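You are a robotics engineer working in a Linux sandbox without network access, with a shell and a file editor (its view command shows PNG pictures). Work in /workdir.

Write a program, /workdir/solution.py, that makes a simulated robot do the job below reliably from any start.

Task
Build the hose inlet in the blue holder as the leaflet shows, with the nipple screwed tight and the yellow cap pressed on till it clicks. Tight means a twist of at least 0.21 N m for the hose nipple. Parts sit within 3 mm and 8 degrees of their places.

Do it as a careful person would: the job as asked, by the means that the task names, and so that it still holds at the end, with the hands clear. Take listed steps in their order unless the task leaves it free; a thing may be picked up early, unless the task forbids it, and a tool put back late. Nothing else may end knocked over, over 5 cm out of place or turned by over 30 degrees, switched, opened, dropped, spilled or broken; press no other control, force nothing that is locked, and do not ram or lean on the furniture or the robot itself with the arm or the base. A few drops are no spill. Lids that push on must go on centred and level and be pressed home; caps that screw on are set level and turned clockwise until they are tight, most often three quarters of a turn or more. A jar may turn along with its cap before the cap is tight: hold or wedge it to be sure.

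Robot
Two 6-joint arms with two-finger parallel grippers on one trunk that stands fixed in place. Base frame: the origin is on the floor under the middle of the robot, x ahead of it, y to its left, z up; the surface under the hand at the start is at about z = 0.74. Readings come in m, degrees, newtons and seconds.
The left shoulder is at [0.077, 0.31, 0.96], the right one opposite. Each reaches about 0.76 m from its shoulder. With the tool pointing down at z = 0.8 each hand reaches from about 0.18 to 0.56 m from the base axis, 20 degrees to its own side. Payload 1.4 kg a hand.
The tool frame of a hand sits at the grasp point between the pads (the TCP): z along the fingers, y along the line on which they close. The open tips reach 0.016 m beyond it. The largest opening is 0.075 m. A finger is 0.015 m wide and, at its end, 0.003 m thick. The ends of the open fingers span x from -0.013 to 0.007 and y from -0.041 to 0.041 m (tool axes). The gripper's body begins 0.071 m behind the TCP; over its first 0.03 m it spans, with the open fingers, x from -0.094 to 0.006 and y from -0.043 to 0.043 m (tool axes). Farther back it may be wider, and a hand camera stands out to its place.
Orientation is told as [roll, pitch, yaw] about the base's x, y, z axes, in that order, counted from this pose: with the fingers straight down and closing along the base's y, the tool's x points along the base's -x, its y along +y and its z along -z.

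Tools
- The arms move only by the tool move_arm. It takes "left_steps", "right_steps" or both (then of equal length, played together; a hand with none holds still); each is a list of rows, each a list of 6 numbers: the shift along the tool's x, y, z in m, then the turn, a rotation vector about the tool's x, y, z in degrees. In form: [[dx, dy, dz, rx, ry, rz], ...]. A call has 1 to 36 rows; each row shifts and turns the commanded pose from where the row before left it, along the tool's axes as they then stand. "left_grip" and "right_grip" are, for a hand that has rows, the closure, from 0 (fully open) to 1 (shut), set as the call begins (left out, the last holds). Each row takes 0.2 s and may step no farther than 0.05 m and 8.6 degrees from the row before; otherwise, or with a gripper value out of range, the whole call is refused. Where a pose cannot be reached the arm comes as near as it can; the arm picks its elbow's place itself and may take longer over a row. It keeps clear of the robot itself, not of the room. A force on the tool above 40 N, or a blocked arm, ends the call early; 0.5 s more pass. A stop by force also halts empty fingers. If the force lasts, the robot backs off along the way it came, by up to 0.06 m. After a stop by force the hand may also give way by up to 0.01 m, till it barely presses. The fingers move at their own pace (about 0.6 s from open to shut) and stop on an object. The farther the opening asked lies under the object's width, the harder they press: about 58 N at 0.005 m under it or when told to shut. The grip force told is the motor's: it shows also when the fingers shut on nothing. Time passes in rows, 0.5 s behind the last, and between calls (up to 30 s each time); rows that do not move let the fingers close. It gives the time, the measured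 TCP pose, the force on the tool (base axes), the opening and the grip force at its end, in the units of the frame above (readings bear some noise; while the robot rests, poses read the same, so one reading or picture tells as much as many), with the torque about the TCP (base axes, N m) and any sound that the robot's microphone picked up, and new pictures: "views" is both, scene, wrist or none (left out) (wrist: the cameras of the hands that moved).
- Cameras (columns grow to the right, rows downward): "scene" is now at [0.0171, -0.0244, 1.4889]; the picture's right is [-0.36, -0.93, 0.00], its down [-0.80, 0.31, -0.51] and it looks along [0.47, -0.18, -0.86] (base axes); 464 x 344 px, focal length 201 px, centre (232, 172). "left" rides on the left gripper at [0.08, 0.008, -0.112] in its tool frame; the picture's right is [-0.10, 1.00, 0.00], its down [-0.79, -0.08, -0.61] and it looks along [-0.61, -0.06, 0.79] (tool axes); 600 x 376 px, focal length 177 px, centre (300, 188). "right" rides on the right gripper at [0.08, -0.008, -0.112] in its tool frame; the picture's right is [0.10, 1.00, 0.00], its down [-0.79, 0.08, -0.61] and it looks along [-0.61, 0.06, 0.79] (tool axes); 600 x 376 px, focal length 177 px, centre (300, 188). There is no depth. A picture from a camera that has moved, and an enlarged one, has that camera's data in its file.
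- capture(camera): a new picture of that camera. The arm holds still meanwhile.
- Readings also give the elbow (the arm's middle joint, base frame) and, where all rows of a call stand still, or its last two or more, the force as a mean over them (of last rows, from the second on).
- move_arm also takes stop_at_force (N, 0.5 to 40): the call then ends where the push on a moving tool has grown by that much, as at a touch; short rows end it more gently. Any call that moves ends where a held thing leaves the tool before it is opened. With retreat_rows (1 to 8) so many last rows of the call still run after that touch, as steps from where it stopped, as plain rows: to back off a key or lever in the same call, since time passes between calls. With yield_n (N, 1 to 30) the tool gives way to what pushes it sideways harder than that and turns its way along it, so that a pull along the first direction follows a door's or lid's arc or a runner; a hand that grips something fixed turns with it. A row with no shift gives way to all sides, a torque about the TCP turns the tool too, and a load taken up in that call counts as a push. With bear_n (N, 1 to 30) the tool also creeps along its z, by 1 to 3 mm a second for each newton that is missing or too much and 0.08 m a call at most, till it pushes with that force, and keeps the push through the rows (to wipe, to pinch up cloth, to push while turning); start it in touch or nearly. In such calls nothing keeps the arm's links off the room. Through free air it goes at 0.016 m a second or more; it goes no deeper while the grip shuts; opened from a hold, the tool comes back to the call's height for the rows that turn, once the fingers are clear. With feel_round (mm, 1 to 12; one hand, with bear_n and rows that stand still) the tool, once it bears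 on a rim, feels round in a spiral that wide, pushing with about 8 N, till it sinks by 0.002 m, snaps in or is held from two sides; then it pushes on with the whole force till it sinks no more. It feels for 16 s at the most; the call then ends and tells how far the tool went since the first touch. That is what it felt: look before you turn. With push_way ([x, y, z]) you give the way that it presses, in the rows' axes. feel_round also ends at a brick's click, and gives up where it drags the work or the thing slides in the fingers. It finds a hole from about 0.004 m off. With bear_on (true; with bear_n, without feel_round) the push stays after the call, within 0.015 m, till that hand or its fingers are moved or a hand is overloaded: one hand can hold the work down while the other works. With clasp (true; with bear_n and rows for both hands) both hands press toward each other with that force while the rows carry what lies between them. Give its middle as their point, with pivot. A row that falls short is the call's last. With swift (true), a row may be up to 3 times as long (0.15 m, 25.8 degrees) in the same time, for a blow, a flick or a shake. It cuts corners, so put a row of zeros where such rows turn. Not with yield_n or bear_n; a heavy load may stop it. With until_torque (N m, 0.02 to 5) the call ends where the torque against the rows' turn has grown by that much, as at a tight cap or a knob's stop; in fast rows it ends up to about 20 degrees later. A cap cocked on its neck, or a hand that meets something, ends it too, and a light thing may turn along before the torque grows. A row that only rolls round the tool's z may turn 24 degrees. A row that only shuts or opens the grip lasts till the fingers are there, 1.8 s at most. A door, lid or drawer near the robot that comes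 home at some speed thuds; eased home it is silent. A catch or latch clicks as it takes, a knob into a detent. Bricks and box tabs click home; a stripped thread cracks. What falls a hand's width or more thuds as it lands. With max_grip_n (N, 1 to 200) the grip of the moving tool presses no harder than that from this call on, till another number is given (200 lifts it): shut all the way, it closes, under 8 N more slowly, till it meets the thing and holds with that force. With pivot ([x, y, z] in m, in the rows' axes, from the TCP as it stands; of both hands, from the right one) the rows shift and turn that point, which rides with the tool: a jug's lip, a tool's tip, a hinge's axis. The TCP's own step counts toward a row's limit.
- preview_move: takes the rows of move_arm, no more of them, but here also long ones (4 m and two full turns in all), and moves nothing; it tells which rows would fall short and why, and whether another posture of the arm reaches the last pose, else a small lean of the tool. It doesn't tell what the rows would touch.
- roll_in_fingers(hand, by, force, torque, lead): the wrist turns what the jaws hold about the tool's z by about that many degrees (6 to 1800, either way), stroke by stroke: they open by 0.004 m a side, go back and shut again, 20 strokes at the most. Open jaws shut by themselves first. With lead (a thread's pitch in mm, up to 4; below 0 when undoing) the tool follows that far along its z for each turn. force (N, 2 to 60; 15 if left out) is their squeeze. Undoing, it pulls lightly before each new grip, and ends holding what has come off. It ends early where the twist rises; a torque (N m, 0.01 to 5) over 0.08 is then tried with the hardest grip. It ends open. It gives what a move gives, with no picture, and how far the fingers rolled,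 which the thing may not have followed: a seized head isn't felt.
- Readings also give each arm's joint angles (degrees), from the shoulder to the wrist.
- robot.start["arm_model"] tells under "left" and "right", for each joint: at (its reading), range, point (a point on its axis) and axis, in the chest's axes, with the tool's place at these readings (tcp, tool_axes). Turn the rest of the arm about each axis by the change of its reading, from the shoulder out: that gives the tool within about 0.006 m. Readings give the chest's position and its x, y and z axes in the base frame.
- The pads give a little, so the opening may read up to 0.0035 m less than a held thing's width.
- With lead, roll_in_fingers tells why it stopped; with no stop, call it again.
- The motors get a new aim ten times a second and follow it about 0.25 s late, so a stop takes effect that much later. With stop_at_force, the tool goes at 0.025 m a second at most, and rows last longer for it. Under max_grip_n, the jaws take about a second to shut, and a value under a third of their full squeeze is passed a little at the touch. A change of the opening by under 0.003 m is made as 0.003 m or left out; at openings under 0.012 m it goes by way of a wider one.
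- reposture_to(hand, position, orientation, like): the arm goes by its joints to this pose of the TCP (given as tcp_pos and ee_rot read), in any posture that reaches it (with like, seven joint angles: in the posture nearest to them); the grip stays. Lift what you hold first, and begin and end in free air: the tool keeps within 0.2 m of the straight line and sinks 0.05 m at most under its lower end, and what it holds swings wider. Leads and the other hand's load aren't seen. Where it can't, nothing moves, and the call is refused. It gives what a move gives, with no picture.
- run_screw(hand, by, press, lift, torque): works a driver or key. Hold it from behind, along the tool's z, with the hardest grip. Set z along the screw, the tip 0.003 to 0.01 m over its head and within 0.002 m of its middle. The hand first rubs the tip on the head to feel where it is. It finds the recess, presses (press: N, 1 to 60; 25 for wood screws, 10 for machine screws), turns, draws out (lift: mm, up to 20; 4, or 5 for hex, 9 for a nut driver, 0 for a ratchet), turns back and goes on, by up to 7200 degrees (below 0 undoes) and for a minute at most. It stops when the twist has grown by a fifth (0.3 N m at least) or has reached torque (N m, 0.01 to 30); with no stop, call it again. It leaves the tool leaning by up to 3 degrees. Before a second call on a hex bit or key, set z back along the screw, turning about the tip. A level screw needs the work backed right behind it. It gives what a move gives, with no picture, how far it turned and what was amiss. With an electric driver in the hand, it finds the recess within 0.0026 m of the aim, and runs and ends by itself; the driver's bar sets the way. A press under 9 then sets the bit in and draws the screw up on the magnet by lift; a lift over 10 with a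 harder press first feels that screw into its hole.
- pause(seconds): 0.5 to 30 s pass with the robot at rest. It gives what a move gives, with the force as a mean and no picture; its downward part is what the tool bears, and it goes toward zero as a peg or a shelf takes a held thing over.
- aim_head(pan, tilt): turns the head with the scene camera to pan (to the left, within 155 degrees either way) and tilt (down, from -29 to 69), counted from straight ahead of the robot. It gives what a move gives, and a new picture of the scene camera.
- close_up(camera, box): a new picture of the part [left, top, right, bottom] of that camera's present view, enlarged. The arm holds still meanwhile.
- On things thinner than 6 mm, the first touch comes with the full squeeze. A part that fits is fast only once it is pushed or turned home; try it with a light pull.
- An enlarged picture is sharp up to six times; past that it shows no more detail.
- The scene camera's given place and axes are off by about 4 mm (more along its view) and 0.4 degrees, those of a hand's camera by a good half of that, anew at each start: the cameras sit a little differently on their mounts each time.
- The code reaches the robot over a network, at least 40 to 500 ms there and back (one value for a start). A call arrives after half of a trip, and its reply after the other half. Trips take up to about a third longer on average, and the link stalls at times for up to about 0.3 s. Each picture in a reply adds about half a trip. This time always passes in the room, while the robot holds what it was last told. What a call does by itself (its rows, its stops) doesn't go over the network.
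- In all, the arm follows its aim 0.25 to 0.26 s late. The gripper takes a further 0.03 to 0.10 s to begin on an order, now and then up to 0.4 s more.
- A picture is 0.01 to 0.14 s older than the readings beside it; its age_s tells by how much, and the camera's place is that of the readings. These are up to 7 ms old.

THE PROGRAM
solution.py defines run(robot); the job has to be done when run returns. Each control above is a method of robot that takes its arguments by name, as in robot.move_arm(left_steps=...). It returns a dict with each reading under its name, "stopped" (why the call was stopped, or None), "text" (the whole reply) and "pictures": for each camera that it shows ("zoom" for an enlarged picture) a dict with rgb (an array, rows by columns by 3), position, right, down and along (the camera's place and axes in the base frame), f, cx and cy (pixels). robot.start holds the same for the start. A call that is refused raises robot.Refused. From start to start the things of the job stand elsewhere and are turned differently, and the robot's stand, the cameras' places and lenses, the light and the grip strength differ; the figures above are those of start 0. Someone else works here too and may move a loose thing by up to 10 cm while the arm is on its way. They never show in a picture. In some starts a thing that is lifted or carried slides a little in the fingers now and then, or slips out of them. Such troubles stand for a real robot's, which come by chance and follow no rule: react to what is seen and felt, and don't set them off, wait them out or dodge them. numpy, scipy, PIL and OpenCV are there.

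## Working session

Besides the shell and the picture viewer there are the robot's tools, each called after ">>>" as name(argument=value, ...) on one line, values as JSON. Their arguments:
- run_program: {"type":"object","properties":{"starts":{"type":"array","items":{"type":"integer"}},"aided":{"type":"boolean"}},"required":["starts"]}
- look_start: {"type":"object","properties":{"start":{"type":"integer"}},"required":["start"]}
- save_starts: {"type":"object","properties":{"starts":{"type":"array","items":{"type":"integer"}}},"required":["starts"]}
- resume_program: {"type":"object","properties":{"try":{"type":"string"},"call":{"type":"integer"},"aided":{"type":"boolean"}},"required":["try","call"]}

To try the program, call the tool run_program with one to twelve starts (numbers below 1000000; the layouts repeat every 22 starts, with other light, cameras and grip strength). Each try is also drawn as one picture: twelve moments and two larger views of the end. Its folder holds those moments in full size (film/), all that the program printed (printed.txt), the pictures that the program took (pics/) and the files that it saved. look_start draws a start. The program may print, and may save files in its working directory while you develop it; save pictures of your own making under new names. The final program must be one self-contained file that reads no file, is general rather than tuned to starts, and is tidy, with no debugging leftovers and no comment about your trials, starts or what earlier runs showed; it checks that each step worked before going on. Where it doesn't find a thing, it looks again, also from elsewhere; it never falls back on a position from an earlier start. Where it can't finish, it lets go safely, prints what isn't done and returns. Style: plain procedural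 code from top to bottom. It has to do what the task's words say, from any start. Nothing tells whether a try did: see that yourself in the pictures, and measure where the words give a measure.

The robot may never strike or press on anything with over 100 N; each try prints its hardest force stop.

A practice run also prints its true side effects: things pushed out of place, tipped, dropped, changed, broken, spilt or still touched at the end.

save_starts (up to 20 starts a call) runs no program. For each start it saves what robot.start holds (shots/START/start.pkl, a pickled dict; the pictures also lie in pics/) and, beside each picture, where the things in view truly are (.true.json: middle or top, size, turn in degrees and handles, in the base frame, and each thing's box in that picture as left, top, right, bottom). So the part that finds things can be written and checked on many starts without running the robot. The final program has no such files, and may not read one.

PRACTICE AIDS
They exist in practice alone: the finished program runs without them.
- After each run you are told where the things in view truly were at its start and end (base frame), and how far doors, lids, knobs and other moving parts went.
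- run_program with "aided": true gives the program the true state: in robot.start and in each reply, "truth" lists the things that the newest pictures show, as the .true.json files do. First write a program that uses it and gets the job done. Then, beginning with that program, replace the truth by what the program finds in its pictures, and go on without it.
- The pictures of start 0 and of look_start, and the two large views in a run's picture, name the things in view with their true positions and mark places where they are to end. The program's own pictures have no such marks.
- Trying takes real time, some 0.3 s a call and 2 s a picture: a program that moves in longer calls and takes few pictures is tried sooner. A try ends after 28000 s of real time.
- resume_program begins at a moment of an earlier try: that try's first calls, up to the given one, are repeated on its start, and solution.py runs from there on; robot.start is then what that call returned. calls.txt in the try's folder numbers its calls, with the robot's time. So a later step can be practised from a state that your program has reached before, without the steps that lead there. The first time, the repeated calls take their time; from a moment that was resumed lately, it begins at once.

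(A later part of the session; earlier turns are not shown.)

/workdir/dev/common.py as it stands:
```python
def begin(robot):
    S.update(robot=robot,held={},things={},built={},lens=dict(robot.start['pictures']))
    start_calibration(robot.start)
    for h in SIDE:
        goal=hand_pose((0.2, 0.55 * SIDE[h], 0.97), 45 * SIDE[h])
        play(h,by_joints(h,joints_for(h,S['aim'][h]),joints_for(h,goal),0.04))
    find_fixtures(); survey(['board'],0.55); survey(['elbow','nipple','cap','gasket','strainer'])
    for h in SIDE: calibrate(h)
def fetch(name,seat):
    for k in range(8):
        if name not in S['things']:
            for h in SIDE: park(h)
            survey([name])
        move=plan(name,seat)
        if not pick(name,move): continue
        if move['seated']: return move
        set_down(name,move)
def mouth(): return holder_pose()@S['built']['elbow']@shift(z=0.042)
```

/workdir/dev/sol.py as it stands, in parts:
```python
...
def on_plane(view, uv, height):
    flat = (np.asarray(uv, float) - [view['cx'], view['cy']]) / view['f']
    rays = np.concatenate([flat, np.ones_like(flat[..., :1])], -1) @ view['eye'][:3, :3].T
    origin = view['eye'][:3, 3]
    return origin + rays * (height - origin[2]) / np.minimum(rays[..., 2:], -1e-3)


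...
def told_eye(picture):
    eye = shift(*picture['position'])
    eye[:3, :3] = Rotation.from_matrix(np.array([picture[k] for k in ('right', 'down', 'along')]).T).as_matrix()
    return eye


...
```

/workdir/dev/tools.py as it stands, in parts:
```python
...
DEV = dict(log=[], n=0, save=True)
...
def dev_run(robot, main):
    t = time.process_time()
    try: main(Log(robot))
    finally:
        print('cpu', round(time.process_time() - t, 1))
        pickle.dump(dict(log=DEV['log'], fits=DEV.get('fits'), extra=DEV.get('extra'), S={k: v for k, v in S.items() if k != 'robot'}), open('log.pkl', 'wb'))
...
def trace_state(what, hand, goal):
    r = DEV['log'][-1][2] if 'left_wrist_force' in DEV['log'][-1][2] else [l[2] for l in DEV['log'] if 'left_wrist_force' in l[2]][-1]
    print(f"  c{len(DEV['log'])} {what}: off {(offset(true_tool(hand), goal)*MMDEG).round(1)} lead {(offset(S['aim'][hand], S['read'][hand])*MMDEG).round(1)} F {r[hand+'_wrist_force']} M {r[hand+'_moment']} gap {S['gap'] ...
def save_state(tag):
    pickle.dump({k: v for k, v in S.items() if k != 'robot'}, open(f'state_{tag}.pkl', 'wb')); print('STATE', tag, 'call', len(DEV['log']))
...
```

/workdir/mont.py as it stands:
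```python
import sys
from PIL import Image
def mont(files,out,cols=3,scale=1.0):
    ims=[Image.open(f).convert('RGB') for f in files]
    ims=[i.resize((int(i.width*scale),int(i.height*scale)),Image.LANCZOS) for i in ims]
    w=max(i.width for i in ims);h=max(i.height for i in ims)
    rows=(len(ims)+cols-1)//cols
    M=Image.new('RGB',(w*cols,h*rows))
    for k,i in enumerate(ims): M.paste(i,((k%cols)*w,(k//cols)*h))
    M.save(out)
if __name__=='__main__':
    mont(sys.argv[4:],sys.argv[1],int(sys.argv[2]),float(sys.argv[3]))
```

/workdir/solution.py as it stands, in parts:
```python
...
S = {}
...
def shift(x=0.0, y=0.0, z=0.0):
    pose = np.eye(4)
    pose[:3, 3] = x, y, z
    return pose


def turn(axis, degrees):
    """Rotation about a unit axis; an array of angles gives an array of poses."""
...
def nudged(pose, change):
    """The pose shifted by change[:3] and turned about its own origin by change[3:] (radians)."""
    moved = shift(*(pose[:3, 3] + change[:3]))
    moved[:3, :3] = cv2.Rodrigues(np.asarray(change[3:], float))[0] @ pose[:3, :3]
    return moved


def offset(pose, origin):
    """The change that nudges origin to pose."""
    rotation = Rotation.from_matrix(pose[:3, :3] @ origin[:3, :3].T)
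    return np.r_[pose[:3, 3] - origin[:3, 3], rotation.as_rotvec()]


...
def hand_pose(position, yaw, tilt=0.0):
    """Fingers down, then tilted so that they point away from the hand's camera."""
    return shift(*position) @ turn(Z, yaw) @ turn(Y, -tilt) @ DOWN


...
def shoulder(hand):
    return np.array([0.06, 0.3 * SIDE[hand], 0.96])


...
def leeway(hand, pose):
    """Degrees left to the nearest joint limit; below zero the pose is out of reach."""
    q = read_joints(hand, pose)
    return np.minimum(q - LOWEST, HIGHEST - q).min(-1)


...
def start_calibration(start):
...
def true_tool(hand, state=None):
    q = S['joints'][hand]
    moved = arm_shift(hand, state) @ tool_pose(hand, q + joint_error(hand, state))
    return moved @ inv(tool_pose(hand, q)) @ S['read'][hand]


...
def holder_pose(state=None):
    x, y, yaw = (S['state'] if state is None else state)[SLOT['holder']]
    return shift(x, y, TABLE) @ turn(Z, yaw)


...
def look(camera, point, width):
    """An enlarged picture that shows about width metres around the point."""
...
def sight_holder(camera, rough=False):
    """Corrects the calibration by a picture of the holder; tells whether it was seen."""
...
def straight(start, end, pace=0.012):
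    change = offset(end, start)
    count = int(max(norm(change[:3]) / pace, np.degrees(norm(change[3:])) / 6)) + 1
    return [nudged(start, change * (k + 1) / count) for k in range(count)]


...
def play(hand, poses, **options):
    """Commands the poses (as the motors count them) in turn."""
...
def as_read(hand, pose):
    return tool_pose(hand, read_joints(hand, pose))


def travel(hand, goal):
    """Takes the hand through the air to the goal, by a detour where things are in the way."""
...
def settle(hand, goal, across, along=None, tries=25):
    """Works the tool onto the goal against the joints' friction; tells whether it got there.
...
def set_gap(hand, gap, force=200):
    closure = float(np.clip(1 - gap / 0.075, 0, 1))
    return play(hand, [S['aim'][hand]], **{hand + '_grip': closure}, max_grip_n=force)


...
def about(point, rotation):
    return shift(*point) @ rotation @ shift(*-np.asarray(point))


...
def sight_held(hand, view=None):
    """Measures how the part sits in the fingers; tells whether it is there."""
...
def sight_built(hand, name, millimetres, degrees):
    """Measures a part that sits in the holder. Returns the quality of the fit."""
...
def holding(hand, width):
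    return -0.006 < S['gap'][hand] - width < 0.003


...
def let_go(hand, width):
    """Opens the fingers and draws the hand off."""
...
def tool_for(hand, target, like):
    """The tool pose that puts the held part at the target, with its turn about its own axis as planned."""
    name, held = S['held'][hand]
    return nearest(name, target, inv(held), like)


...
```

View /workdir/runs/019_start1/film.png

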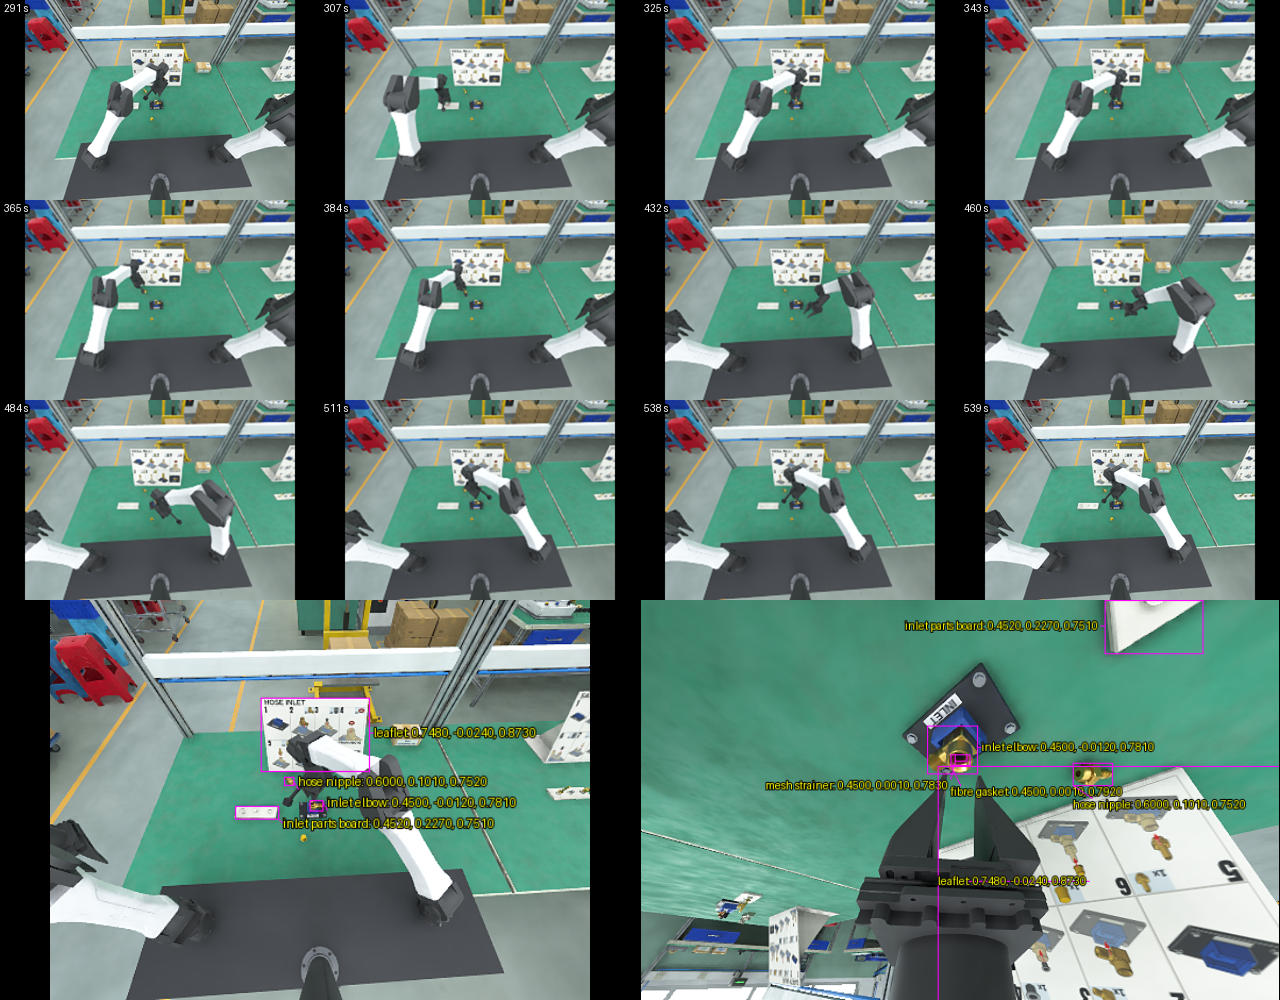

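```bash
cd /workdir && diff <(sed -n '155,230p' runs/018_start1/calls.txt) <(sed -n '155,230p' runs/019_start1/calls.txt) | head -30; ls runs/019_start1/pics | head; ls runs/019_start1/pics | wc -l
```

```text
69,76c69,76
< 223 388.4 s move_arm
< 224 388.9 s close_up
< 225 394.1 s move_arm
< 226 394.5 s close_up
< 227 396.6 s move_arm
< 228 398.3 s move_arm
< 229 399.7 s move_arm
< 230 401.2 s move_arm
---
> 223 388.2 s move_arm
> 224 388.7 s close_up
> 225 393.9 s move_arm
> 226 394.3 s close_up
> 227 396.4 s move_arm
> 228 398.1 s move_arm
> 229 399.6 s move_arm
> 230 400.9 s move_arm
336_zoom.json
336_zoom.png
345_zoom.json
345_zoom.png
354_zoom.json
354_zoom.png
356_zoom.json
356_zoom.png
8
```

```bash
cd /workdir && cat > dev/exp9.py <<'E'
def arc(hand,tool,axis,a,b,press,step=6,**k):
    n=max(1,int(np.ceil(abs(b-a)/step)))
    poses=[as_read(hand,shift(z=-press)@about(axis,turn(Z,t))@tool) for t in np.linspace(a,b,n+1)]
    return play(hand,straight(S['aim'][hand],poses[0])+poses[1:],**k)
def approach(name,move,base,high):
    hand=move['hand']; like=move['target']@move['grip']
    travel(hand,shift(z=0.022)@tool_for(hand,base(),like))
    if not (holding(hand,move['width']) and sight_holder(hand) and sight_held(hand)): return None
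    settle(hand,shift(z=high)@tool_for(hand,base(),like),0.001,0.0015)
    if not (holding(hand,move['width']) and sight_holder(hand) and sight_held(hand)): return None
    return tool_for(hand,base(),like)
def bring(name,base,dz,high):
    while True:
        move=fetch(name,base()@shift(z=dz)); tool=approach(name,move,base,high)
        if tool is not None: return move['hand'],tool
        print('LOST'); let_go(move['hand'],move['width'])
def keep(hand,tag):
    DEV.setdefault('extra',[]).append((tag,look(hand,mouth()[:3,3],0.04),mouth()))
def main(robot):
    begin(robot)
    hand,tool=bring('elbow',lambda:holder_pose()@shift(z=0.032),-0.012,0.005)
    settle(hand,shift(z=0.002)@tool,0.0006,0.0015)
    for d in (3,8,14): settle(hand,shift(z=-d/1000)@tool,0.001,0.0015,3); trace_state(f'd{d}',hand,tool)
    let_go(hand,0.025); S['built']['elbow']=shift(z=0.02); sight_holder(hand); sight_built(hand,'elbow',(1,1,0.1),(0.2,0.2,2)); keep(hand,'empty')
    hand,tool=bring('strainer',mouth,-0.011,0.003)
    settle(hand,shift(z=-0.006)@tool,0.001,0.002); settle(hand,shift(z=-0.0108)@tool,0.0004,0.0007); trace_state('rim',hand,tool)
    let_go(hand,0.018); sight_holder(hand); sight_built(hand,'elbow',(1,1,0.1),(0.2,0.2,2)); keep(hand,'strainer')
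    hand,tool=bring('gasket',mouth,0.002,0.007)
    settle(hand,shift(z=0.0012)@tool,0.0004,0.0007); trace_state('rim',hand,tool)
    let_go(hand,0.018); sight_holder(hand); sight_built(hand,'elbow',(1,1,0.1),(0.2,0.2,2)); keep(hand,'gasket')
    hand,tool=bring('nipple',mouth,-0.002,0.004); axis=mouth()[:3,3]
    S['tool']=tool; S['hand']=hand; save_state('nipple_above')
    settle(hand,shift(z=0.001)@tool,0.0005,0.001); trace_state('above',hand,tool)
    for d in (2,4,6):
        settle(hand,shift(z=-d/1000)@tool,0.0005,tries=2); trace_state(f'd{d}',hand,tool)
    sight_held(hand); end=0
    for a in range(0,-90,-15):
        if leeway(hand,about(axis,turn(Z,a-15))@tool)<3: break
        arc(hand,tool,axis,a,a-15,0.008); trace_state(f'a{a-15}',hand,about(axis,turn(Z,a-15))@tool); end=a-15
    S['built']['nipple']=inv(holder_pose())@true_tool(hand)@S['held'][hand][1]
    arc(hand,tool,axis,end,end,0.002)
    set_gap(hand,0.024); S['held'][hand]=None; sight_holder(hand); sight_built(hand,'nipple',(1,1,2),(3,3,10))
    S['end']=end; save_state('nipple_in')
def run(robot): dev_run(robot,main)
E
cat src/*.py dev/tools.py dev/common.py dev/exp9.py > solution.py
```

```text
(no output)
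```

>>> run_program(starts=[0])

```text
start 0: the program crashed; ended at 1008 s after 823 calls; force stops 0; side effects: none; picture: runs/020_start0/film.png
truly, at the start (base frame, m): inlet elbow middle [0.29, -0.135, 0.761], turned 155.0 degrees; mesh strainer middle [0.514, -0.152, 0.747], turned 26.0 degrees; fibre gasket middle [0.456, 0.179, 0.761], turned -129.0 degrees; hose nipple middle [0.426, -0.035, 0.753], turned 34.0 degrees; dust cap middle [0.523, 0.05, 0.75], turned -175.0 degrees; inlet parts board middle [0.456, 0.179, 0.751], turned -129.0 degrees
truly, at the end (base frame, m): inlet elbow middle [0.5, -0.062, 0.781], turned -90.0 degrees; mesh strainer middle [0.499, -0.049, 0.783], turned 17.0 degrees; hose nipple middle [0.301, -0.024, 0.753], turned 122.0 degrees; dust cap middle [0.523, 0.05, 0.75], turned -175.0 degrees; inlet parts board middle [0.456, 0.179, 0.751], turned -129.0 degrees
short by 0.005 m and 0.0 degrees)"]
  c811 move_arm None ["left hand out of reach, approached as far as the arm can: row 1 (row 1: the arm would meet the robot's body; short by 0.005 m and 0.0 degrees)"]
  c812 move_arm None ["left hand out of reach, approached as far as the arm can: row 1 (row 1: the arm would meet the robot's body; short by 0.005 m and 0.0 degrees)"]
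  c813 move_arm None ["left hand out of reach, approached as far as the arm can: row 1 (row 1: the arm would meet the robot's body; short by 0.005 m and 0.0 degrees)"]
  c814 move_arm None ["left hand out of reach, approached as far as the arm can: row 1 (row 1: the arm would meet the robot's body; short by 0.006 m and 0.0 degrees)"]
  c815 move_arm None ["left hand out of reach, approached as far as the arm can: row 1 (row 1: the arm would meet the robot's body; short by 0.005 m and 0.0 degrees)"]
  c816 move_arm None ["left hand out of reach, approached as far as the arm can: row 1 (row 1: the arm would meet the robot's body; short by 0.005 m and 0.0 degrees)"]
  c817 move_arm None ["left hand out of reach, approached as far as the arm can: row 1 (row 1: the arm would meet the robot's body; short by 0.005 m and 0.0 degrees)"]
  c817 at grip: off [-0.4 -0.3 22.6 -0.4  0.4 -0.7] lead [0. 0. 0. 0. 0. 0.] F [0.3, 0.4, 0.2] M [0.04, -0.01, -0.02] gap 0.026 grip 0.1
  c818 gripped: off [-0.4 -0.3 22.3 -0.5  0.5 -0.5] lead [ 0.   0.   0.3  0.1 -0.1 -0.2] F [-0.5, 1.2, -0.1] M [0.03, 0.04, -0.03] gap 0.0 grip 9.8
cpu 77.5
Traceback (most recent call last):
  File "solution.py", line 1304, in run
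    def run(robot): dev_run(robot,main)
                    ~~~~~~~^^^^^^^^^^^^
  File "solution.py", line 1230, in dev_run
    try: main(Log(robot))
         ~~~~^^^^^^^^^^^^
  File "solution.py", line 1291, in main
    hand,tool=bring('nipple',mouth,-0.002,0.004); axis=mouth()[:3,3]
              ~~~~~^^^^^^^^^^^^^^^^^^^^^^^^^^^^^
  File "solution.py", line 1274, in bring
    move=fetch(name,base()@shift(z=dz)); tool=approach(name,move,base,high)
                                              ~~~~~~~~^^^^^^^^^^^^^^^^^^^^^
  File "solution.py", line 1266, in approach
    hand=move['hand']; like=move['target']@move['grip']
         ~~~~^^^^^^^^
TypeError: 'NoneType' object is not subscriptable
```

```bash
cd /workdir; grep -v 'move_arm None' runs/020_start0/printed.txt | sed -n '20,110p' | cut -c1-190; grep 'move_arm' runs/020_start0/printed.txt | sed 's/short by.*//; s/c[0-9]* //' | sort | uniq -c | cut -c1-250
```

```text
  [20] c33 holder right q=0.98 [-0.6  0.1  0.3  0.   0.3 -0.1]
  plan elbow cost 0.5 st 1/2 slant 15 from [ 0.303 -0.146  0.782] tilt 15 to [ 0.501 -0.052  0.804] tilt 15
  [21] c37 elbow right q=0.85 [-2.3  5.8  0.1  0.2  0.1  0.5]
  plan elbow cost 0.5 st 1/2 slant 15 from [ 0.3   -0.141  0.782] tilt 15 to [ 0.501 -0.052  0.804] tilt 15
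  [22] c40 elbow right q=0.86 [ 0.2  0.4  0.1  0.3 -0.1  0.1]
  [23] c43 elbow right q=0.81 [-0.1 -0.1  0.7  0.2 -0.2 -0.1]
  c45 at grip: off [-0.2 -0.3 -0.2  0.  -0.1  0.1] lead [ 1.   0.4  1.3 -0.2 -0.  -0. ] F [-0.3, -0.2, -0.7] M [0.01, -0.01, -0.05] gap 0.038 grip 0.0
  c46 gripped: off [ 0.4 -0.4  0.9 -0.   0.1 -0. ] lead [ 0.4  0.5  0.1 -0.2 -0.2  0.1] F [0.0, 0.2, 0.4] M [0.02, -0.02, 0.01] gap 0.025 grip 28.4
  [24] c50 held elbow right q=0.90 [-1.2  0.3  1.5 -0.5 -1.4 -0.7]
  [25] c52 holder right q=0.98 [ 1.6 -1.   0.2 -0.1  0.1 -0.2]
  [26] c53 held elbow right q=1.00 [-0.  -0.1  0.   0.1  1.   0.1]
  [27] c55 holder right q=0.98 [ 0.3  0.2  0.4 -0.   0.   0. ]
  [28] c56 held elbow right q=0.93 [ 0.3 -0.  -0.   0.1  0.1  0.1]
  c70 d3: off [ 0.7 -0.5 -1.6 -0.1 -0.1  0.3] lead [ 2.1  1.4  3.6  0.2 -0.7 -0.3] F [0.2, -0.3, -1.5] M [-0.01, 0.02, 0.0] gap 0.025 grip 28.1
  c72 d8: off [-0.  -0.2 -6.7  0.1 -0.2 -0.2] lead [ 2.3  1.5  2.8  0.1 -0.5  0.2] F [-0.1, -0.2, -0.9] M [0.02, 0.03, 0.02] gap 0.025 grip 28.0
  c75 d14: off [ -0.2   0.2 -11.9  -0.   -0.1   0.1] lead [ 2.7  1.   0.2  0.2 -0.4 -0. ] F [-1.3, 0.4, -0.4] M [0.0, 0.01, -0.01] gap 0.025 grip 28.7
  [29] c81 holder right q=0.98 [ 0.3  0.7  0.3 -0.   0.   0.1]
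  [30] c82 built elbow right q=0.80 [ 0.6  0.4 20.  -0.  -0.   0.1]
  plan strainer cost 0.4 st 1/2 slant 15 from [ 0.517 -0.159  0.767] tilt 15 to [ 0.502 -0.051  0.818] tilt 15
  [31] c86 strainer right q=0.97 [-1.5  5.   0.3  0.1 -0.4  0.9]
  plan strainer cost 0.4 st 1/2 slant 15 from [ 0.515 -0.154  0.767] tilt 15 to [ 0.502 -0.051  0.818] tilt 15
  [32] c89 strainer right q=0.98 [-0.5  1.9 -0.1  0.  -0.4 -0.5]
  [33] c92 strainer right q=0.88 [ 0.  -1.2 -0.1 -0.  -0.2 -0.2]
  c95 at grip: off [ 0.2  0.6  0.1 -0.2  0.1 -0. ] lead [-0.5 -0.7 -1.9 -0.   0.1  0. ] F [-1.7, -0.2, 0.5] M [0.02, -0.02, 0.01] gap 0.031 grip 0.1
  c96 gripped: off [ 0.3  0.4 -1.  -0.2  0.2 -0. ] lead [-0.6 -0.5 -0.8  0.   0.   0. ] F [1.4, 0.1, 1.0] M [-0.03, 0.0, 0.02] gap 0.0172 grip 12.2
  [34] c100 held strainer right q=0.84 [-0.7 -0.1  0.1  0.7 -0.5  0.4]
  [35] c102 holder right q=0.95 [-0.2  0.1 -0.2 -0.2  0.1  0.1]
  [36] c103 held strainer right q=0.85 [-0.2 -0.5  0.5  0.2 -0.1 -0.3]
  [37] c105 holder right q=0.97 [ 0.7 -0.6  0.3 -0.  -0.  -0.1]
  [38] c106 held strainer right q=0.81 [ 0.7  0.4 -0.7 -0.   0.5 -0.4]
  c132 rim: off [ 0.3  0.8 -9.9  0.  -0.2 -0.2] lead [ -4.8  -4.8 -16.8  -1.3   1.4  -0. ] F [-0.7, -1.5, 4.1] M [0.05, 0.07, -0.02] gap 0.017 grip 11.7
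  [39] c139 holder right q=0.93 [ 0.3 -0.4  0.  -0.1  0.1 -0.1]
  [40] c140 built elbow right q=0.36 [ 1.7  0.5 20.  -0.   0.  -0.7]
  plan gasket cost 1.9 st 1/2 slant 25 from [0.454 0.173 0.774] tilt 25 to [ 0.501 -0.049  0.819] tilt 25
  [41] c145 gasket left q=1.00 [-0.6  7.2 -0.5  0.2  0.4 -0.1]
  plan gasket cost 1.9 st 1/2 slant 25 from [0.455 0.182 0.774] tilt 25 to [ 0.501 -0.049  0.819] tilt 25
  [42] c148 gasket left q=1.00 [ 0.6  0.9 -0.4  0.4  0.2 -1.6]
  [43] c150 gasket left q=1.00 [ 0.1  0.3 -0.2  0.2  0.2 -0.3]
  c162 at grip: off [-0.4 -0.2 -0.4  0.  -0.   0. ] lead [ 1.6 -1.6  2.2 -0.3 -0.2  0. ] F [0.7, -0.5, 0.8] M [-0.01, -0.03, -0.02] gap 0.0304 grip 0.0
  c163 gripped: off [ 0.3 -0.6  0.7 -0.1  0.  -0.1] lead [ 0.9 -1.2  1.1 -0.2 -0.2  0.2] F [0.0, 0.0, 0.5] M [0.02, -0.02, -0.01] gap 0.0176 grip 11.2
  [44] c167 held gasket left q=1.00 [-1.8  0.6  0.3  0.1 -0.5  0.2]
  [45] c169 holder left q=0.99 [ 0.2 -0.8 -0.1 -0.1 -0.   0. ]
  [46] c170 held gasket left q=1.00 [ 0.6 -0.7 -0.1  0.3 -0.2  0.2]
  [47] c176 holder left q=0.98 [ 0.  -0.6  0.3 -0.1  0.1 -0.1]
  [48] c177 held gasket left q=0.97 [ 0.1 -0.  -0.  -0.   0.   0. ]
  c202 rim: off [ 0.3  0.4  1.2  0.  -0.1  0. ] lead [-6.  -5.6 -7.8 -0.3  1.8 -0.4] F [1.4, 0.8, 3.4] M [0.02, -0.01, -0.02] gap 0.0176 grip 11.3
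  [49] c209 holder left q=0.98 [ 0.5 -0.5  0.3  0.2 -0.   0.1]
  [50] c210 built elbow left q=0.11 [ 0.6 -0.3 20.   0.  -0.  -0.5]
  plan nipple cost 6.5 st 27/77 slant -50 from [ 0.432 -0.053  0.76 ] tilt 42 to [0.333 0.004 0.778] tilt 50
  [51] c216 nipple right q=0.27 [-22.3  49.8 -10.2 -19.5 -13.5   3. ]
  [52] c218 nipple scene q=0.86 
  plan nipple cost 8.2 st 37/77 slant 105 from [0.407 0.002 0.76 ] tilt 2 to [ 0.34  -0.004  0.763] tilt 15
  [53] c222 nipple left q=0.98 [-0.7  0.4  0.5  0.9 -1.4  0.1]
  [54] c225 nipple left q=0.91 [-0.2 -0.3  0.3 -0.  -0.1 -0.1]
  c229 at grip: off [-0.4 -0.1  0.7  0.  -0.2  0. ] lead [ 0.1 -1.8 -0.2 -0.1  0.5 -0.1] F [-0.8, 0.2, 0.6] M [0.02, -0.01, -0.01] gap 0.0256 grip 0.0
  c230 gripped: off [ 0.1 -0.7  1.4 -0.1 -0.2  0. ] lead [-0.4 -1.2 -0.9  0.1  0.4 -0.1] F [0.7, -1.1, 2.3] M [0.0, 0.02, 0.0] gap 0.0116 grip 35.4
  [55] c234 held nipple left q=1.00 [-0.1  0.3  0.1 -0.6 -0.1  0.4]
  [56] c236 held nipple left q=0.94 [ 0.5 -0.3  0.3  0.2  0.3 -0.3]
  c240 down: off [-0.8 -1.2 -1.4 -0.1 -0.  -0.1] lead [ 2.2 -2.1  2.5 -0.3 -0.1 -0.1] F [-0.4, -0.4, 0.8] M [0.03, -0.01, 0.04] gap 0.0116 grip 35.4
  [57] c246 nipple left q=0.90 [ 0.8 -0.3 -0.4 -0.2 -0.3  0.1]
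  plan nipple cost 5.5 st 27/77 slant -45 from [ 0.341 -0.013  0.76 ] tilt 45 to [0.333 0.004 0.778] tilt 45
  [58] c250 nipple right q=0.94 [ 0.2  2.3  0.   1.1 -0.  -0.1]
  [59] c252 nipple right q=0.92 [ 0.1 -0.1 -0.3  0.   0.1 -0.1]
  c254 at grip: off [-0.6 -0.3 -0.3 -0.2  0.3 -0.1] lead [-0.9  0.6 -1.3  0.1  0.1 -0.1] F [0.5, -0.4, -0.1] M [-0.02, 0.01, 0.01] gap 0.026 grip 0.0
  c255 gripped: off [-0.7 -0.3 -0.5 -0.2  0.3  0. ] lead [-0.9  0.6 -1.1  0.1  0.1 -0.2] F [-1.5, 0.9, 0.4] M [0.0, -0.04, 0.02] gap 0.0116 grip 36.0
  [60] c259 held nipple right q=0.73 [ 0.   0.1  0.6  1.6  0.6 -1.8]
  [61] c261 held nipple right q=0.76 [-0.7  0.1  0.4 -0.3  0.3  0.4]
  c266 down: off [ 0.1  0.3 -0.4  0.1 -0.  -0.1] lead [ 1.6  0.2  0.  -0.3 -0.8  0.2] F [0.0, -0.7, 0.7] M [-0.02, 0.05, 0.0] gap 0.0116 grip 35.9
  [62] c272 nipple right q=0.77 [-0.5  0.8 -0.2 -0.1 -0.  -2. ]
  plan nipple cost 0.4 st 1/2 slant 15 from [ 0.338 -0.     0.782] tilt 15 to [ 0.501 -0.052  0.842] tilt 15
  [63] c275 nipple right q=0.90 [ 2.9 -1.7  0.1 -0.2  0.2 -0.2]
  [64] c277 nipple right q=0.88 [-0.4 -0.1  0.1 -0.1  0.3 -0.1]
  c285 at grip: off [-0.2 -0.5  0.7 -0.1  0.  -0.1] lead [ 0.1  2.   1.2  0.3 -0.2  0.1] F [-0.5, -0.8, 0.6] M [0.01, 0.04, 0.0] gap 0.0256 grip 0.1
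  c286 gripped: off [-0.5  0.   0.6  0.   0.   0.1] lead [ 0.3  1.5  1.3  0.2 -0.2 -0.1] F [-1.7, -1.7, -0.5] M [0.02, -0.03, -0.01] gap 0.0118 grip 33.4
  [65] c290 held nipple right q=0.93 [ 0.6  0.2  0.2 -0.2  0.7  0. ]
  [66] c292 holder right q=0.94 [ 0.6 -0.9  0.1 -0.1 -0.  -0.1]
  [67] c293 held nipple right q=0.64 [-1.7  1.3  1.2 -0.1 -6.  -0.2]
  [68] c317 holder right q=0.28 [-1.9 -2.7 -2.6  0.3 -0.1 -0.2]
LOST
  [69] c324 nipple scene q=0.85 
  plan nipple cost 6.8 st 27/77 slant -55 from [0.341 0.051 0.755] tilt 47 to [ 0.332 -0.004  0.785] tilt 55
  [70] c327 nipple left q=0.96 [-0.8 -1.4 -0.4 -0.5 -4.2  0.7]
  [71] c329 nipple left q=0.67 [ 0.2 -0.9  0.2 -0.6 -0.5  0. ]
  c334 at grip: off [-0.2  0.3  0.1 -0.   0.1  0.1] lead [ 1.3 -1.7  0.3  0.   0.  -0. ] F [-0.4, -0.5, -0.1] M [-0.01, 0.02, 0.0] gap 0.0256 grip 0.0
  c335 gripped: off [ 0.4  0.2 -0.  -0.3 -0.1  0. ] lead [ 0.7 -1.5  0.4  0.3  0.2  0. ] F [-0.9, 1.2, 1.4] M [0.04, 0.01, 0.0] gap 0.0116 grip 34.3
  [72] c339 held nipple left q=0.82 [ 1.4  0.1  2.3  2.2  2.4 -1.1]
  [73] c341 held nipple left q=1.00 [-1.1 -0.1 -1.8 -1.9 -3.6  2.1]
  c369 down: off [-1.   2.3 18.4 -0.8  2.7  0. ] lead [0. 0. 0. 0. 0. 0.] F [-0.2, -0.2, -0.2] M [-0.03, -0.02, 0.0] gap 0.0116 grip 33.6
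  [74] c375 nipple left q=0.09 [-21.6  -8.2   0.   -0.    0.   -0.5]
  [75] c378 nipple scene q=0.86 
  plan nipple cost 5.5 st 2/77 slant 50 from [ 0.292 -0.031  0.759] tilt 39 to [ 0.34  -0.173  0.779] tilt 50
    370   move_arm None ["left hand out of reach, approached as far as the arm can: row 1 (row 1: the arm would meet the robot's body; 
      1   move_arm None ["left hand out of reach, approached as far as the arm can: row 3 (row 3: the arm would meet the robot's body; 
      2   move_arm None ["left hand out of reach, approached as far as the arm can: row 4 (row 4: the arm would meet the robot's body; 
      5   move_arm None ["left hand out of reach, approached as far as the arm can: row 5 (row 5: the arm would meet the robot's body; 
      9   move_arm None ["right hand out of reach, approached as far as the arm can: row 1 (row 1: the arm can't take that pose from this posture; 
      2   move_arm None ["right hand out of reach, approached as far as the arm can: row 2 (row 2: the arm can't take that pose from this posture; 
      1   move_arm None ['right hand out of reach, approached as far as the arm can: row 1 (row 1: joint 4 at its end (1 is at the shoulder); 
```

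```bash
cd /workdir && grep 'move_arm' runs/020_start0/printed.txt | grep right | cut -c1-200 | awk 'NR<=3||NR>=11'; python mont.py /tmp/a.png 4 0.7 runs/020_start0/fit_0{30,38,39,40,48,49,50,60,66,67,68,69}.jpg; python - <<'E'
import pickle,numpy as np
D=pickle.load(open('runs/020_start0/log.pkl','rb'))
for i in (290,294,300,316,342,368,816):
    n,k,r=D['log'][i]; h='left' if 'left_steps' in k else 'right'
    print(i+1,n,h,r.get(h+'_tcp_pos'),r.get(h+'_ee_rot'),r.get(h+'_joint angles'))
E
```

```text
  c296 move_arm None ["right hand out of reach, approached as far as the arm can: row 1 (row 1: the arm can't take that pose from this posture; short by 0.005 m and 1.0 degrees)"]
  c299 move_arm None ["right hand out of reach, approached as far as the arm can: row 1 (row 1: the arm can't take that pose from this posture; short by 0.006 m and 0.0 degrees)"]
  c302 move_arm None ["right hand out of reach, approached as far as the arm can: row 1 (row 1: the arm can't take that pose from this posture; short by 0.006 m and 0.0 degrees)"]
  c320 move_arm None ["right hand out of reach, approached as far as the arm can: row 2 (row 2: the arm can't take that pose from this posture; short by 0.006 m and 0.0 degrees)"]
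  c322 move_arm None ["right hand out of reach, approached as far as the arm can: row 1 (row 1: the arm can't take that pose from this posture; short by 0.005 m and 0.0 degrees)"]
291 move_arm right [0.5003, -0.0565, 0.868] [1.4, -13.2, 29.6] [28.5, 56.1, 0.0, 46.7, 64.1, 88.4, -1.1]
295 move_arm right [0.5061, -0.0547, 0.8622] [1.6, -9.1, 29.7] [28.3, 71.7, 0.0, 17.6, 81.7, 88.1, -1.4]
301 move_arm right [0.5007, -0.0565, 0.8413] [1.7, -6.6, 29.6] [28.4, 72.5, 0.0, 20.8, 80.1, 88.2, -1.2]
317 close_up right None None None
343 move_arm left [0.3324, 0.0008, 0.8059] [-0.9, 53.2, -150.5] [70.5, 54.7, 0.0, 91.6, 48.1, 141.8, -72.6]
369 move_arm left [0.3325, 0.0006, 0.8059] [-0.8, 53.2, -150.5] [70.5, 54.7, 0.0, 91.5, 48.0, 141.8, -72.6]
817 move_arm left [0.2936, -0.0279, 0.7869] [-0.9, 38.3, -149.5] [73.8, 53.5, 0.0, 88.0, 50.6, 126.7, -71.4]
```

View /tmp/a.png

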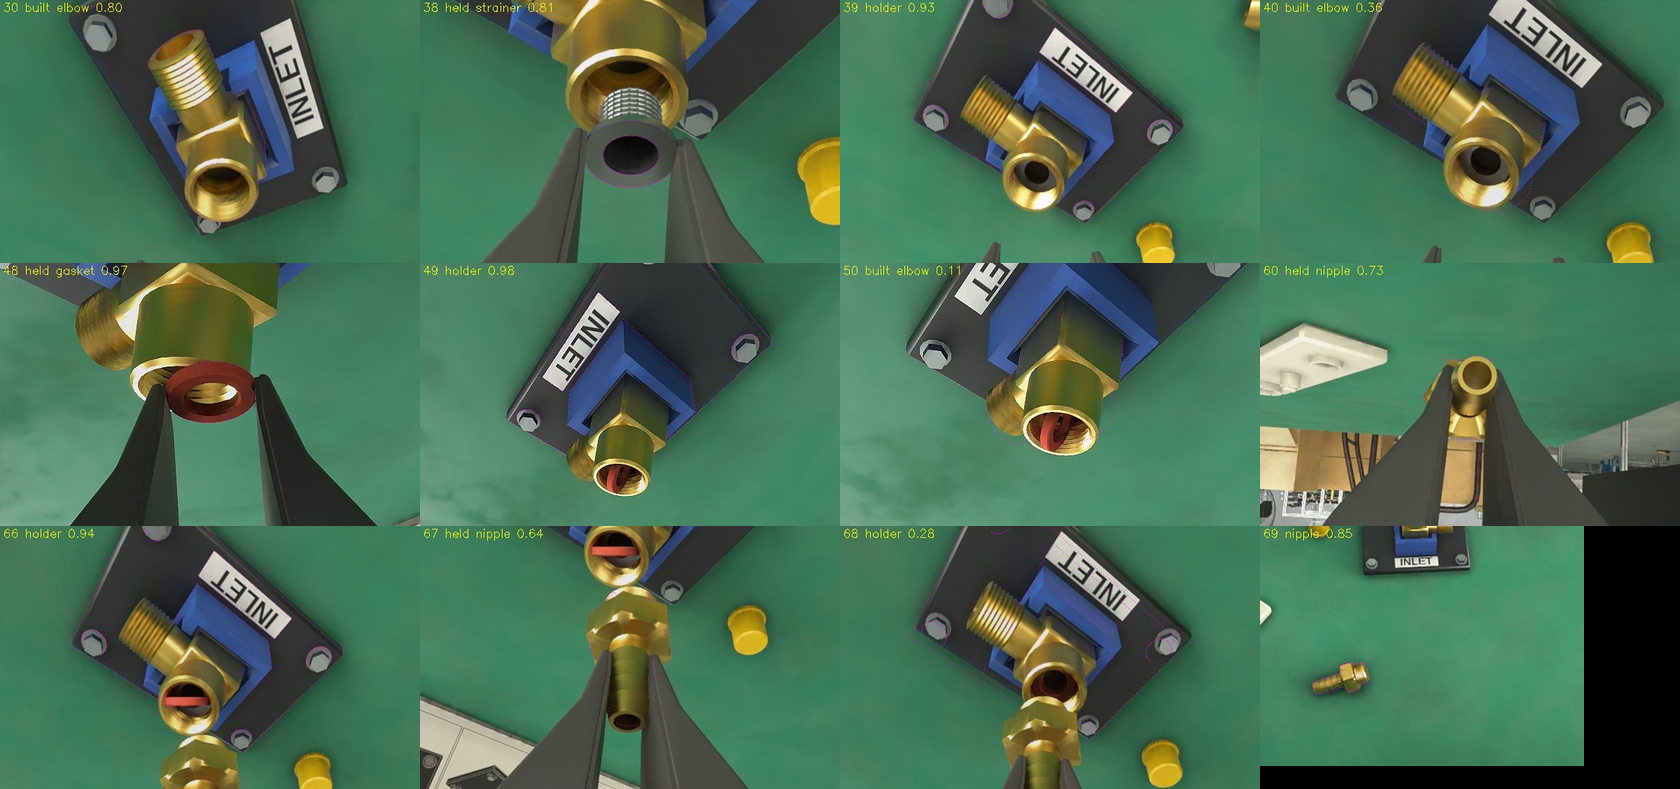

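```bash
cd /workdir && python mont.py /tmp/a.png 2 1.4 runs/020_start0/fit_0{30,40,47,50}.jpg
```

```text
(no output)
```

View /tmp/a.png

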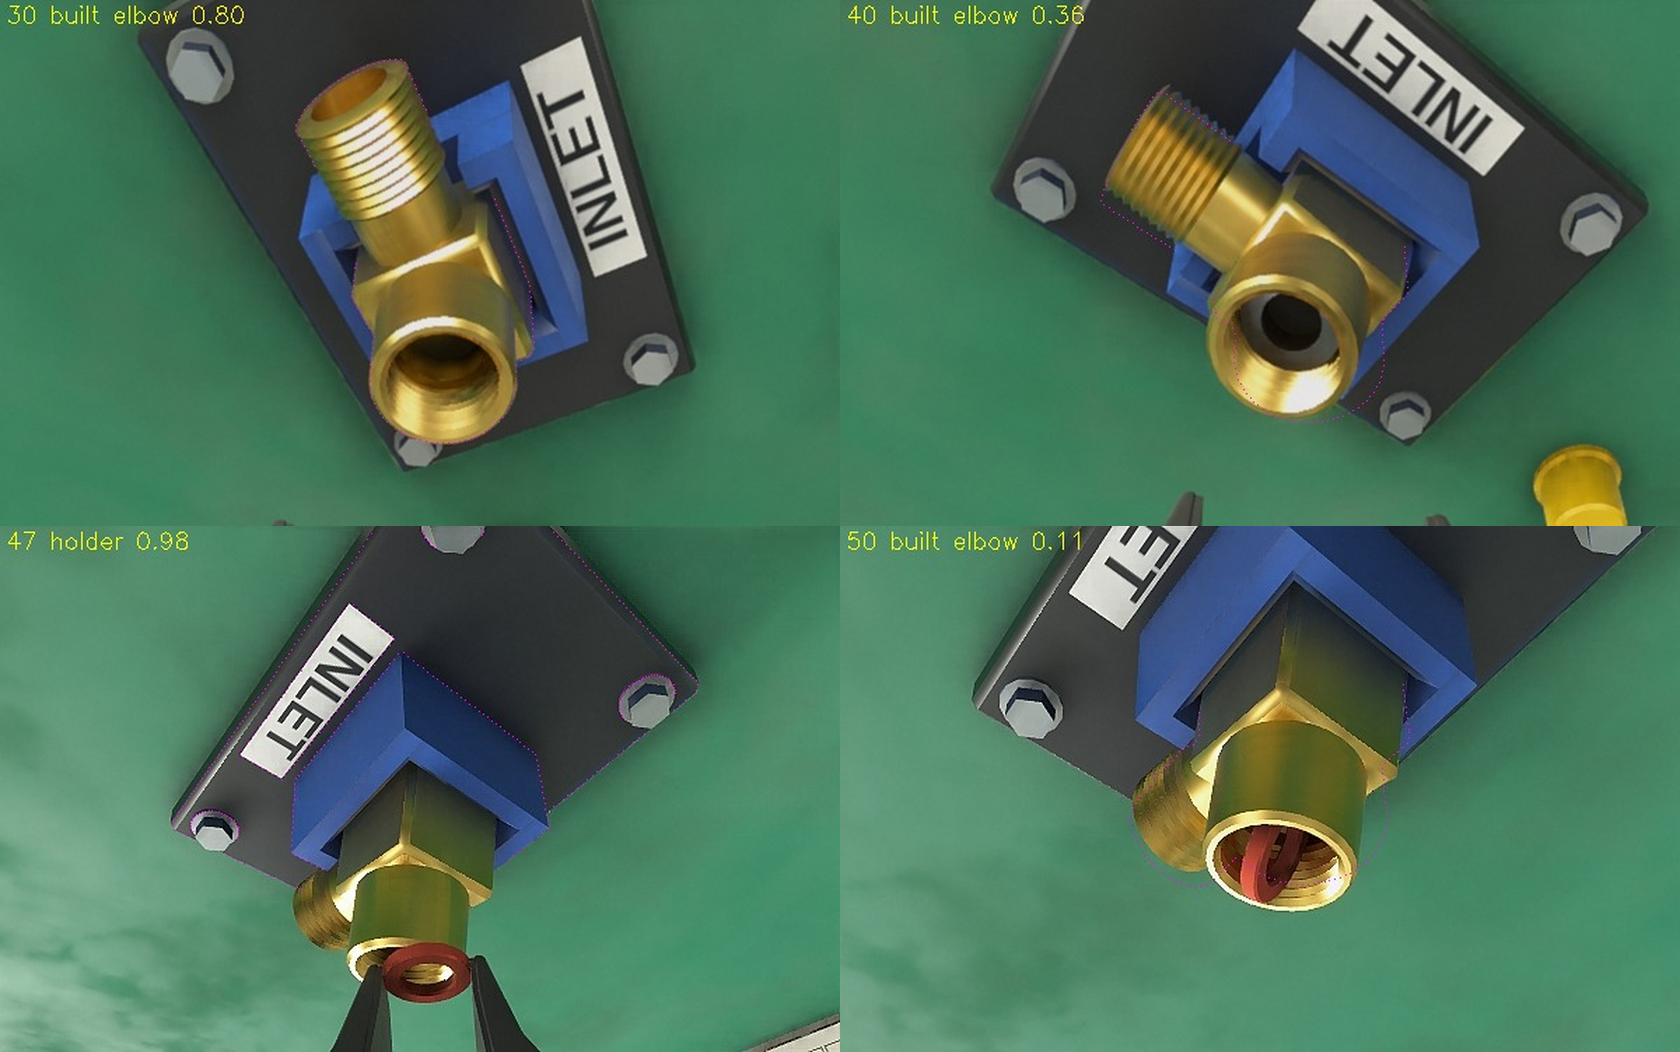

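```bash
cd /workdir && cat > dev/exp10.py <<'E'
def fine(hand,goal,mode,tol=0.0003,vtol=0.001):
    hist=[]
    for k in range(25):
        tool=true_tool(hand); miss=offset(goal,tool); hist.append(miss[:3]*1000)
        if norm(miss[:2])<tol and abs(miss[2])<vtol: break
        if mode=='A': aim=nudged(S['aim'][hand],max(0.5,1-0.0015/norm(miss[:3]))*miss); play(hand,[aim,aim])
        if mode=='C': aim=nudged(S['aim'][hand],0.5*miss*[1,1,1,0,0,0]); play(hand,[aim])
        if mode in 'BD':
            g=0.8 if mode=='B' else 0.5
            d=g*miss[:3]*[1,1,0]; rot=np.cross(d,Z)/0.2
            aim=nudged(S['aim'][hand],np.r_[d+Z*0.5*miss[2]*(abs(miss[2])>vtol*0.7),rot]); play(hand,[aim])
    return np.array(hist),np.degrees(norm(miss[3:]))
def main(robot):
    S.update(robot=robot,held={},things={},built={},lens=dict(robot.start['pictures']))
    start_calibration(robot.start); S['state'][:3]=0.9,0.9,0
    rng=np.random.default_rng(0); out={}
    for hand,r,tilt in (('right',0.47,10),('right',0.53,20)):
        az=30; P=shoulder(hand)*[1,1,0]+[r*np.cos(np.radians(az)),r*np.sin(np.radians(az)),0.86]
        G=hand_pose(P,az,tilt); travel(hand,G)
        for mode in 'ABCD':
            res=[]
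            for i in range(8):
                goal=shift(*rng.normal(0,0.002,3))@G
                settle(hand,shift(z=0.008)@goal,0.002,tries=3); settle(hand,goal,0.0012,0.0015,tries=6)
                h,a=fine(hand,goal,mode); res.append((len(h)-1,h[:,2].max(),norm(h[:,:2],axis=1).max(),a)); out[hand,r,mode,i]=h
            res=np.array(res); print(r,mode,'tries',res[:,0],'dip',res[:,1].round(1),'lat',res[:,2].max().round(1),'ang',res[:,3].max().round(1))
    DEV['extra']=out
def run(robot): dev_run(robot,main)
E
cat src/*.py dev/tools.py dev/common.py dev/exp10.py > solution.py
```

```text
(no output)
```

>>> run_program(starts=[0,1])

```text
start 0: the program ran to its end; ended at 599 s after 629 calls; force stops 0; side effects: none; picture: runs/021_start0/film.png
truly, at the start (base frame, m): inlet elbow middle [0.29, -0.135, 0.761], turned 155.0 degrees; mesh strainer middle [0.514, -0.152, 0.747], turned 26.0 degrees; fibre gasket middle [0.456, 0.179, 0.761], turned -129.0 degrees; hose nipple middle [0.426, -0.035, 0.753], turned 34.0 degrees; dust cap middle [0.523, 0.05, 0.75], turned -175.0 degrees; inlet parts board middle [0.456, 0.179, 0.751], turned -129.0 degrees
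truly, at the end (base frame, m): inlet elbow middle [0.29, -0.135, 0.761], turned 155.0 degrees; mesh strainer middle [0.514, -0.152, 0.747], turned 26.0 degrees; fibre gasket middle [0.456, 0.179, 0.761], turned -129.0 degrees; hose nipple middle [0.426, -0.035, 0.753], turned 34.0 degrees; dust cap middle [0.523, 0.05, 0.75], turned -175.0 degrees; inlet parts board middle [0.456, 0.179, 0.751], turned -129.0 degrees; leaflet middle [0.822, 0.044, 0.873], turned -93.0 degrees
0.47 A tries [ 0.  5.  6.  1.  9.  0. 19. 10.] dip [ 0.7  0.4  1.6 -0.3  2.1  0.9  2.1  0.9] lat 1.2 ang 0.4
0.47 B tries [ 2.  3.  3.  7.  3. 17. 10.  9.] dip [-0.5 -0.3  0.2  1.  -0.3  1.7  2.1  0.7] lat 1.4 ang 0.5
0.47 C tries [14.  9.  4.  2.  6.  1.  1. 10.] dip [ 1.4  1.8  0.1  0.5 -0.5 -0.1  0.2  0.9] lat 1.0 ang 0.5
0.47 D tries [ 3. 14.  4.  0.  0.  2.  1.  3.] dip [ 1.   1.2  0.9 -0.9  0.6  0.9  0.2 -0.1] lat 1.0 ang 0.4
0.53 A tries [13. 24.  8.  1. 15. 10.  1. 11.] dip [ 3.3  2.   1.7  1.3  1.8  1.7 -0.8  2.5] lat 2.0 ang 0.3
0.53 B tries [ 4.  9.  0.  8.  2.  6.  2. 13.] dip [ 0.4  1.7 -0.2  0.7  0.3  2.8  1.2  2.1] lat 1.6 ang 0.5
0.53 C tries [ 4.  0.  2.  0.  6.  3.  0. 11.] dip [-0.5 -0.1  0.6 -0.2  0.9  0.1  0.   2.2] lat 1.1 ang 0.4
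0.53 D tries [2. 2. 5. 0. 2. 0. 2. 5.] dip [ 0.6  1.4  0.6  0.7  0.7 -0.4  0.9  1.5] lat 1.0 ang 0.4
cpu 1.5

start 1: the program ran to its end; ended at 981 s after 759 calls; force stops 0; side effects: none; picture: runs/021_start1/film.png
truly, at the start (base frame, m): inlet elbow middle [0.436, -0.133, 0.761], turned 6.0 degrees; fibre gasket middle [0.453, 0.225, 0.761], turned -93.0 degrees; hose nipple middle [0.592, 0.094, 0.753], turned 118.0 degrees; dust cap middle [0.329, 0.039, 0.75], turned -76.0 degrees; inlet parts board middle [0.453, 0.225, 0.751], turned -93.0 degrees
truly, at the end (base frame, m): inlet elbow middle [0.436, -0.133, 0.761], turned 6.0 degrees; mesh strainer middle [0.519, 0.075, 0.747], turned -54.0 degrees; fibre gasket middle [0.453, 0.225, 0.761], turned -93.0 degrees; hose nipple middle [0.592, 0.094, 0.753], turned 118.0 degrees; dust cap middle [0.329, 0.039, 0.75], turned -76.0 degrees; leaflet middle [0.748, -0.024, 0.873], turned -93.0 degrees; inlet parts board middle [0.453, 0.225, 0.751], turned -93.0 degrees
0.47 A tries [ 2.  6.  1. 12. 14.  3. 24. 24.] dip [-0.3  0.4  0.7  1.   3.1  0.2  3.3  2.3] lat 1.9 ang 0.3
0.47 B tries [2. 1. 3. 1. 4. 1. 6. 7.] dip [ 0.  -0.8  1.  -0.9  2.5 -0.3  2.  -0.3] lat 2.0 ang 0.3
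0.47 C tries [11.  3.  6. 16.  0. 22. 10.  0.] dip [ 1.1 -0.4 -0.2  1.4 -0.6  1.8  2.   0.3] lat 1.9 ang 0.4
0.47 D tries [ 9.  3.  9.  0. 19.  8.  4.  9.] dip [ 1.1  0.1  3.2 -1.   2.1  2.   0.3  2. ] lat 2.0 ang 0.6
0.53 A tries [ 9.  8.  0. 15. 17.  0.  1.  8.] dip [ 4.6  4.4  0.6  2.9  4.1  0.6 -1.   2.1] lat 2.3 ang 0.4
0.53 B tries [24.  2.  0. 24. 24. 14.  0.  0.] dip [ 2.7 -0.9  0.2  3.   3.1  1.6 -0.1 -0.9] lat 2.6 ang 0.6
0.53 C tries [ 5. 11.  2. 11. 21.  3.  3.  2.] dip [2.2 1.5 0.1 1.6 2.4 0.7 0.7 1.6] lat 1.5 ang 0.4
0.53 D tries [ 9.  6.  1.  2.  0.  5.  0. 11.] dip [ 3.7  0.6  1.   0.8 -0.7  0.7 -0.5  0.7] lat 1.1 ang 0.4
cpu 2.0
```

```bash
cd /workdir && python mont.py /tmp/a.png 2 1.4 runs/020_start0/fit_0{65,67,61,62}.jpg; python - <<'E'
import sys; sys.path.insert(0,'dev')
from sol import *
for n in (0,5,12):
    D=pickle.load(open(f'dev/mosaic/{n}.pkl','rb')); p=D['pic']; v=dict(p,eye=told_eye(p))
    g=p['rgb'].astype(float); dark=(g.max(2)<75)&(np.ptp(g,axis=2)<14)
    n_,lab,st,_=cv2.connectedComponentsWithStats(dark.astype(np.uint8)); k=1+st[1:,4].argmax()
    vv,uu=np.nonzero(lab==k); P=on_plane(v,np.c_[uu,vv],0.745); print(n,np.percentile(P[:,0],[1,99.5]),np.percentile(P[:,1],[1,99]))
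E
```

```text
0 [-0.086  0.184] [-0.44   0.484]
5 [-0.041  0.189] [-0.485  0.491]
12 [-0.098  0.195] [-0.423  0.502]
```

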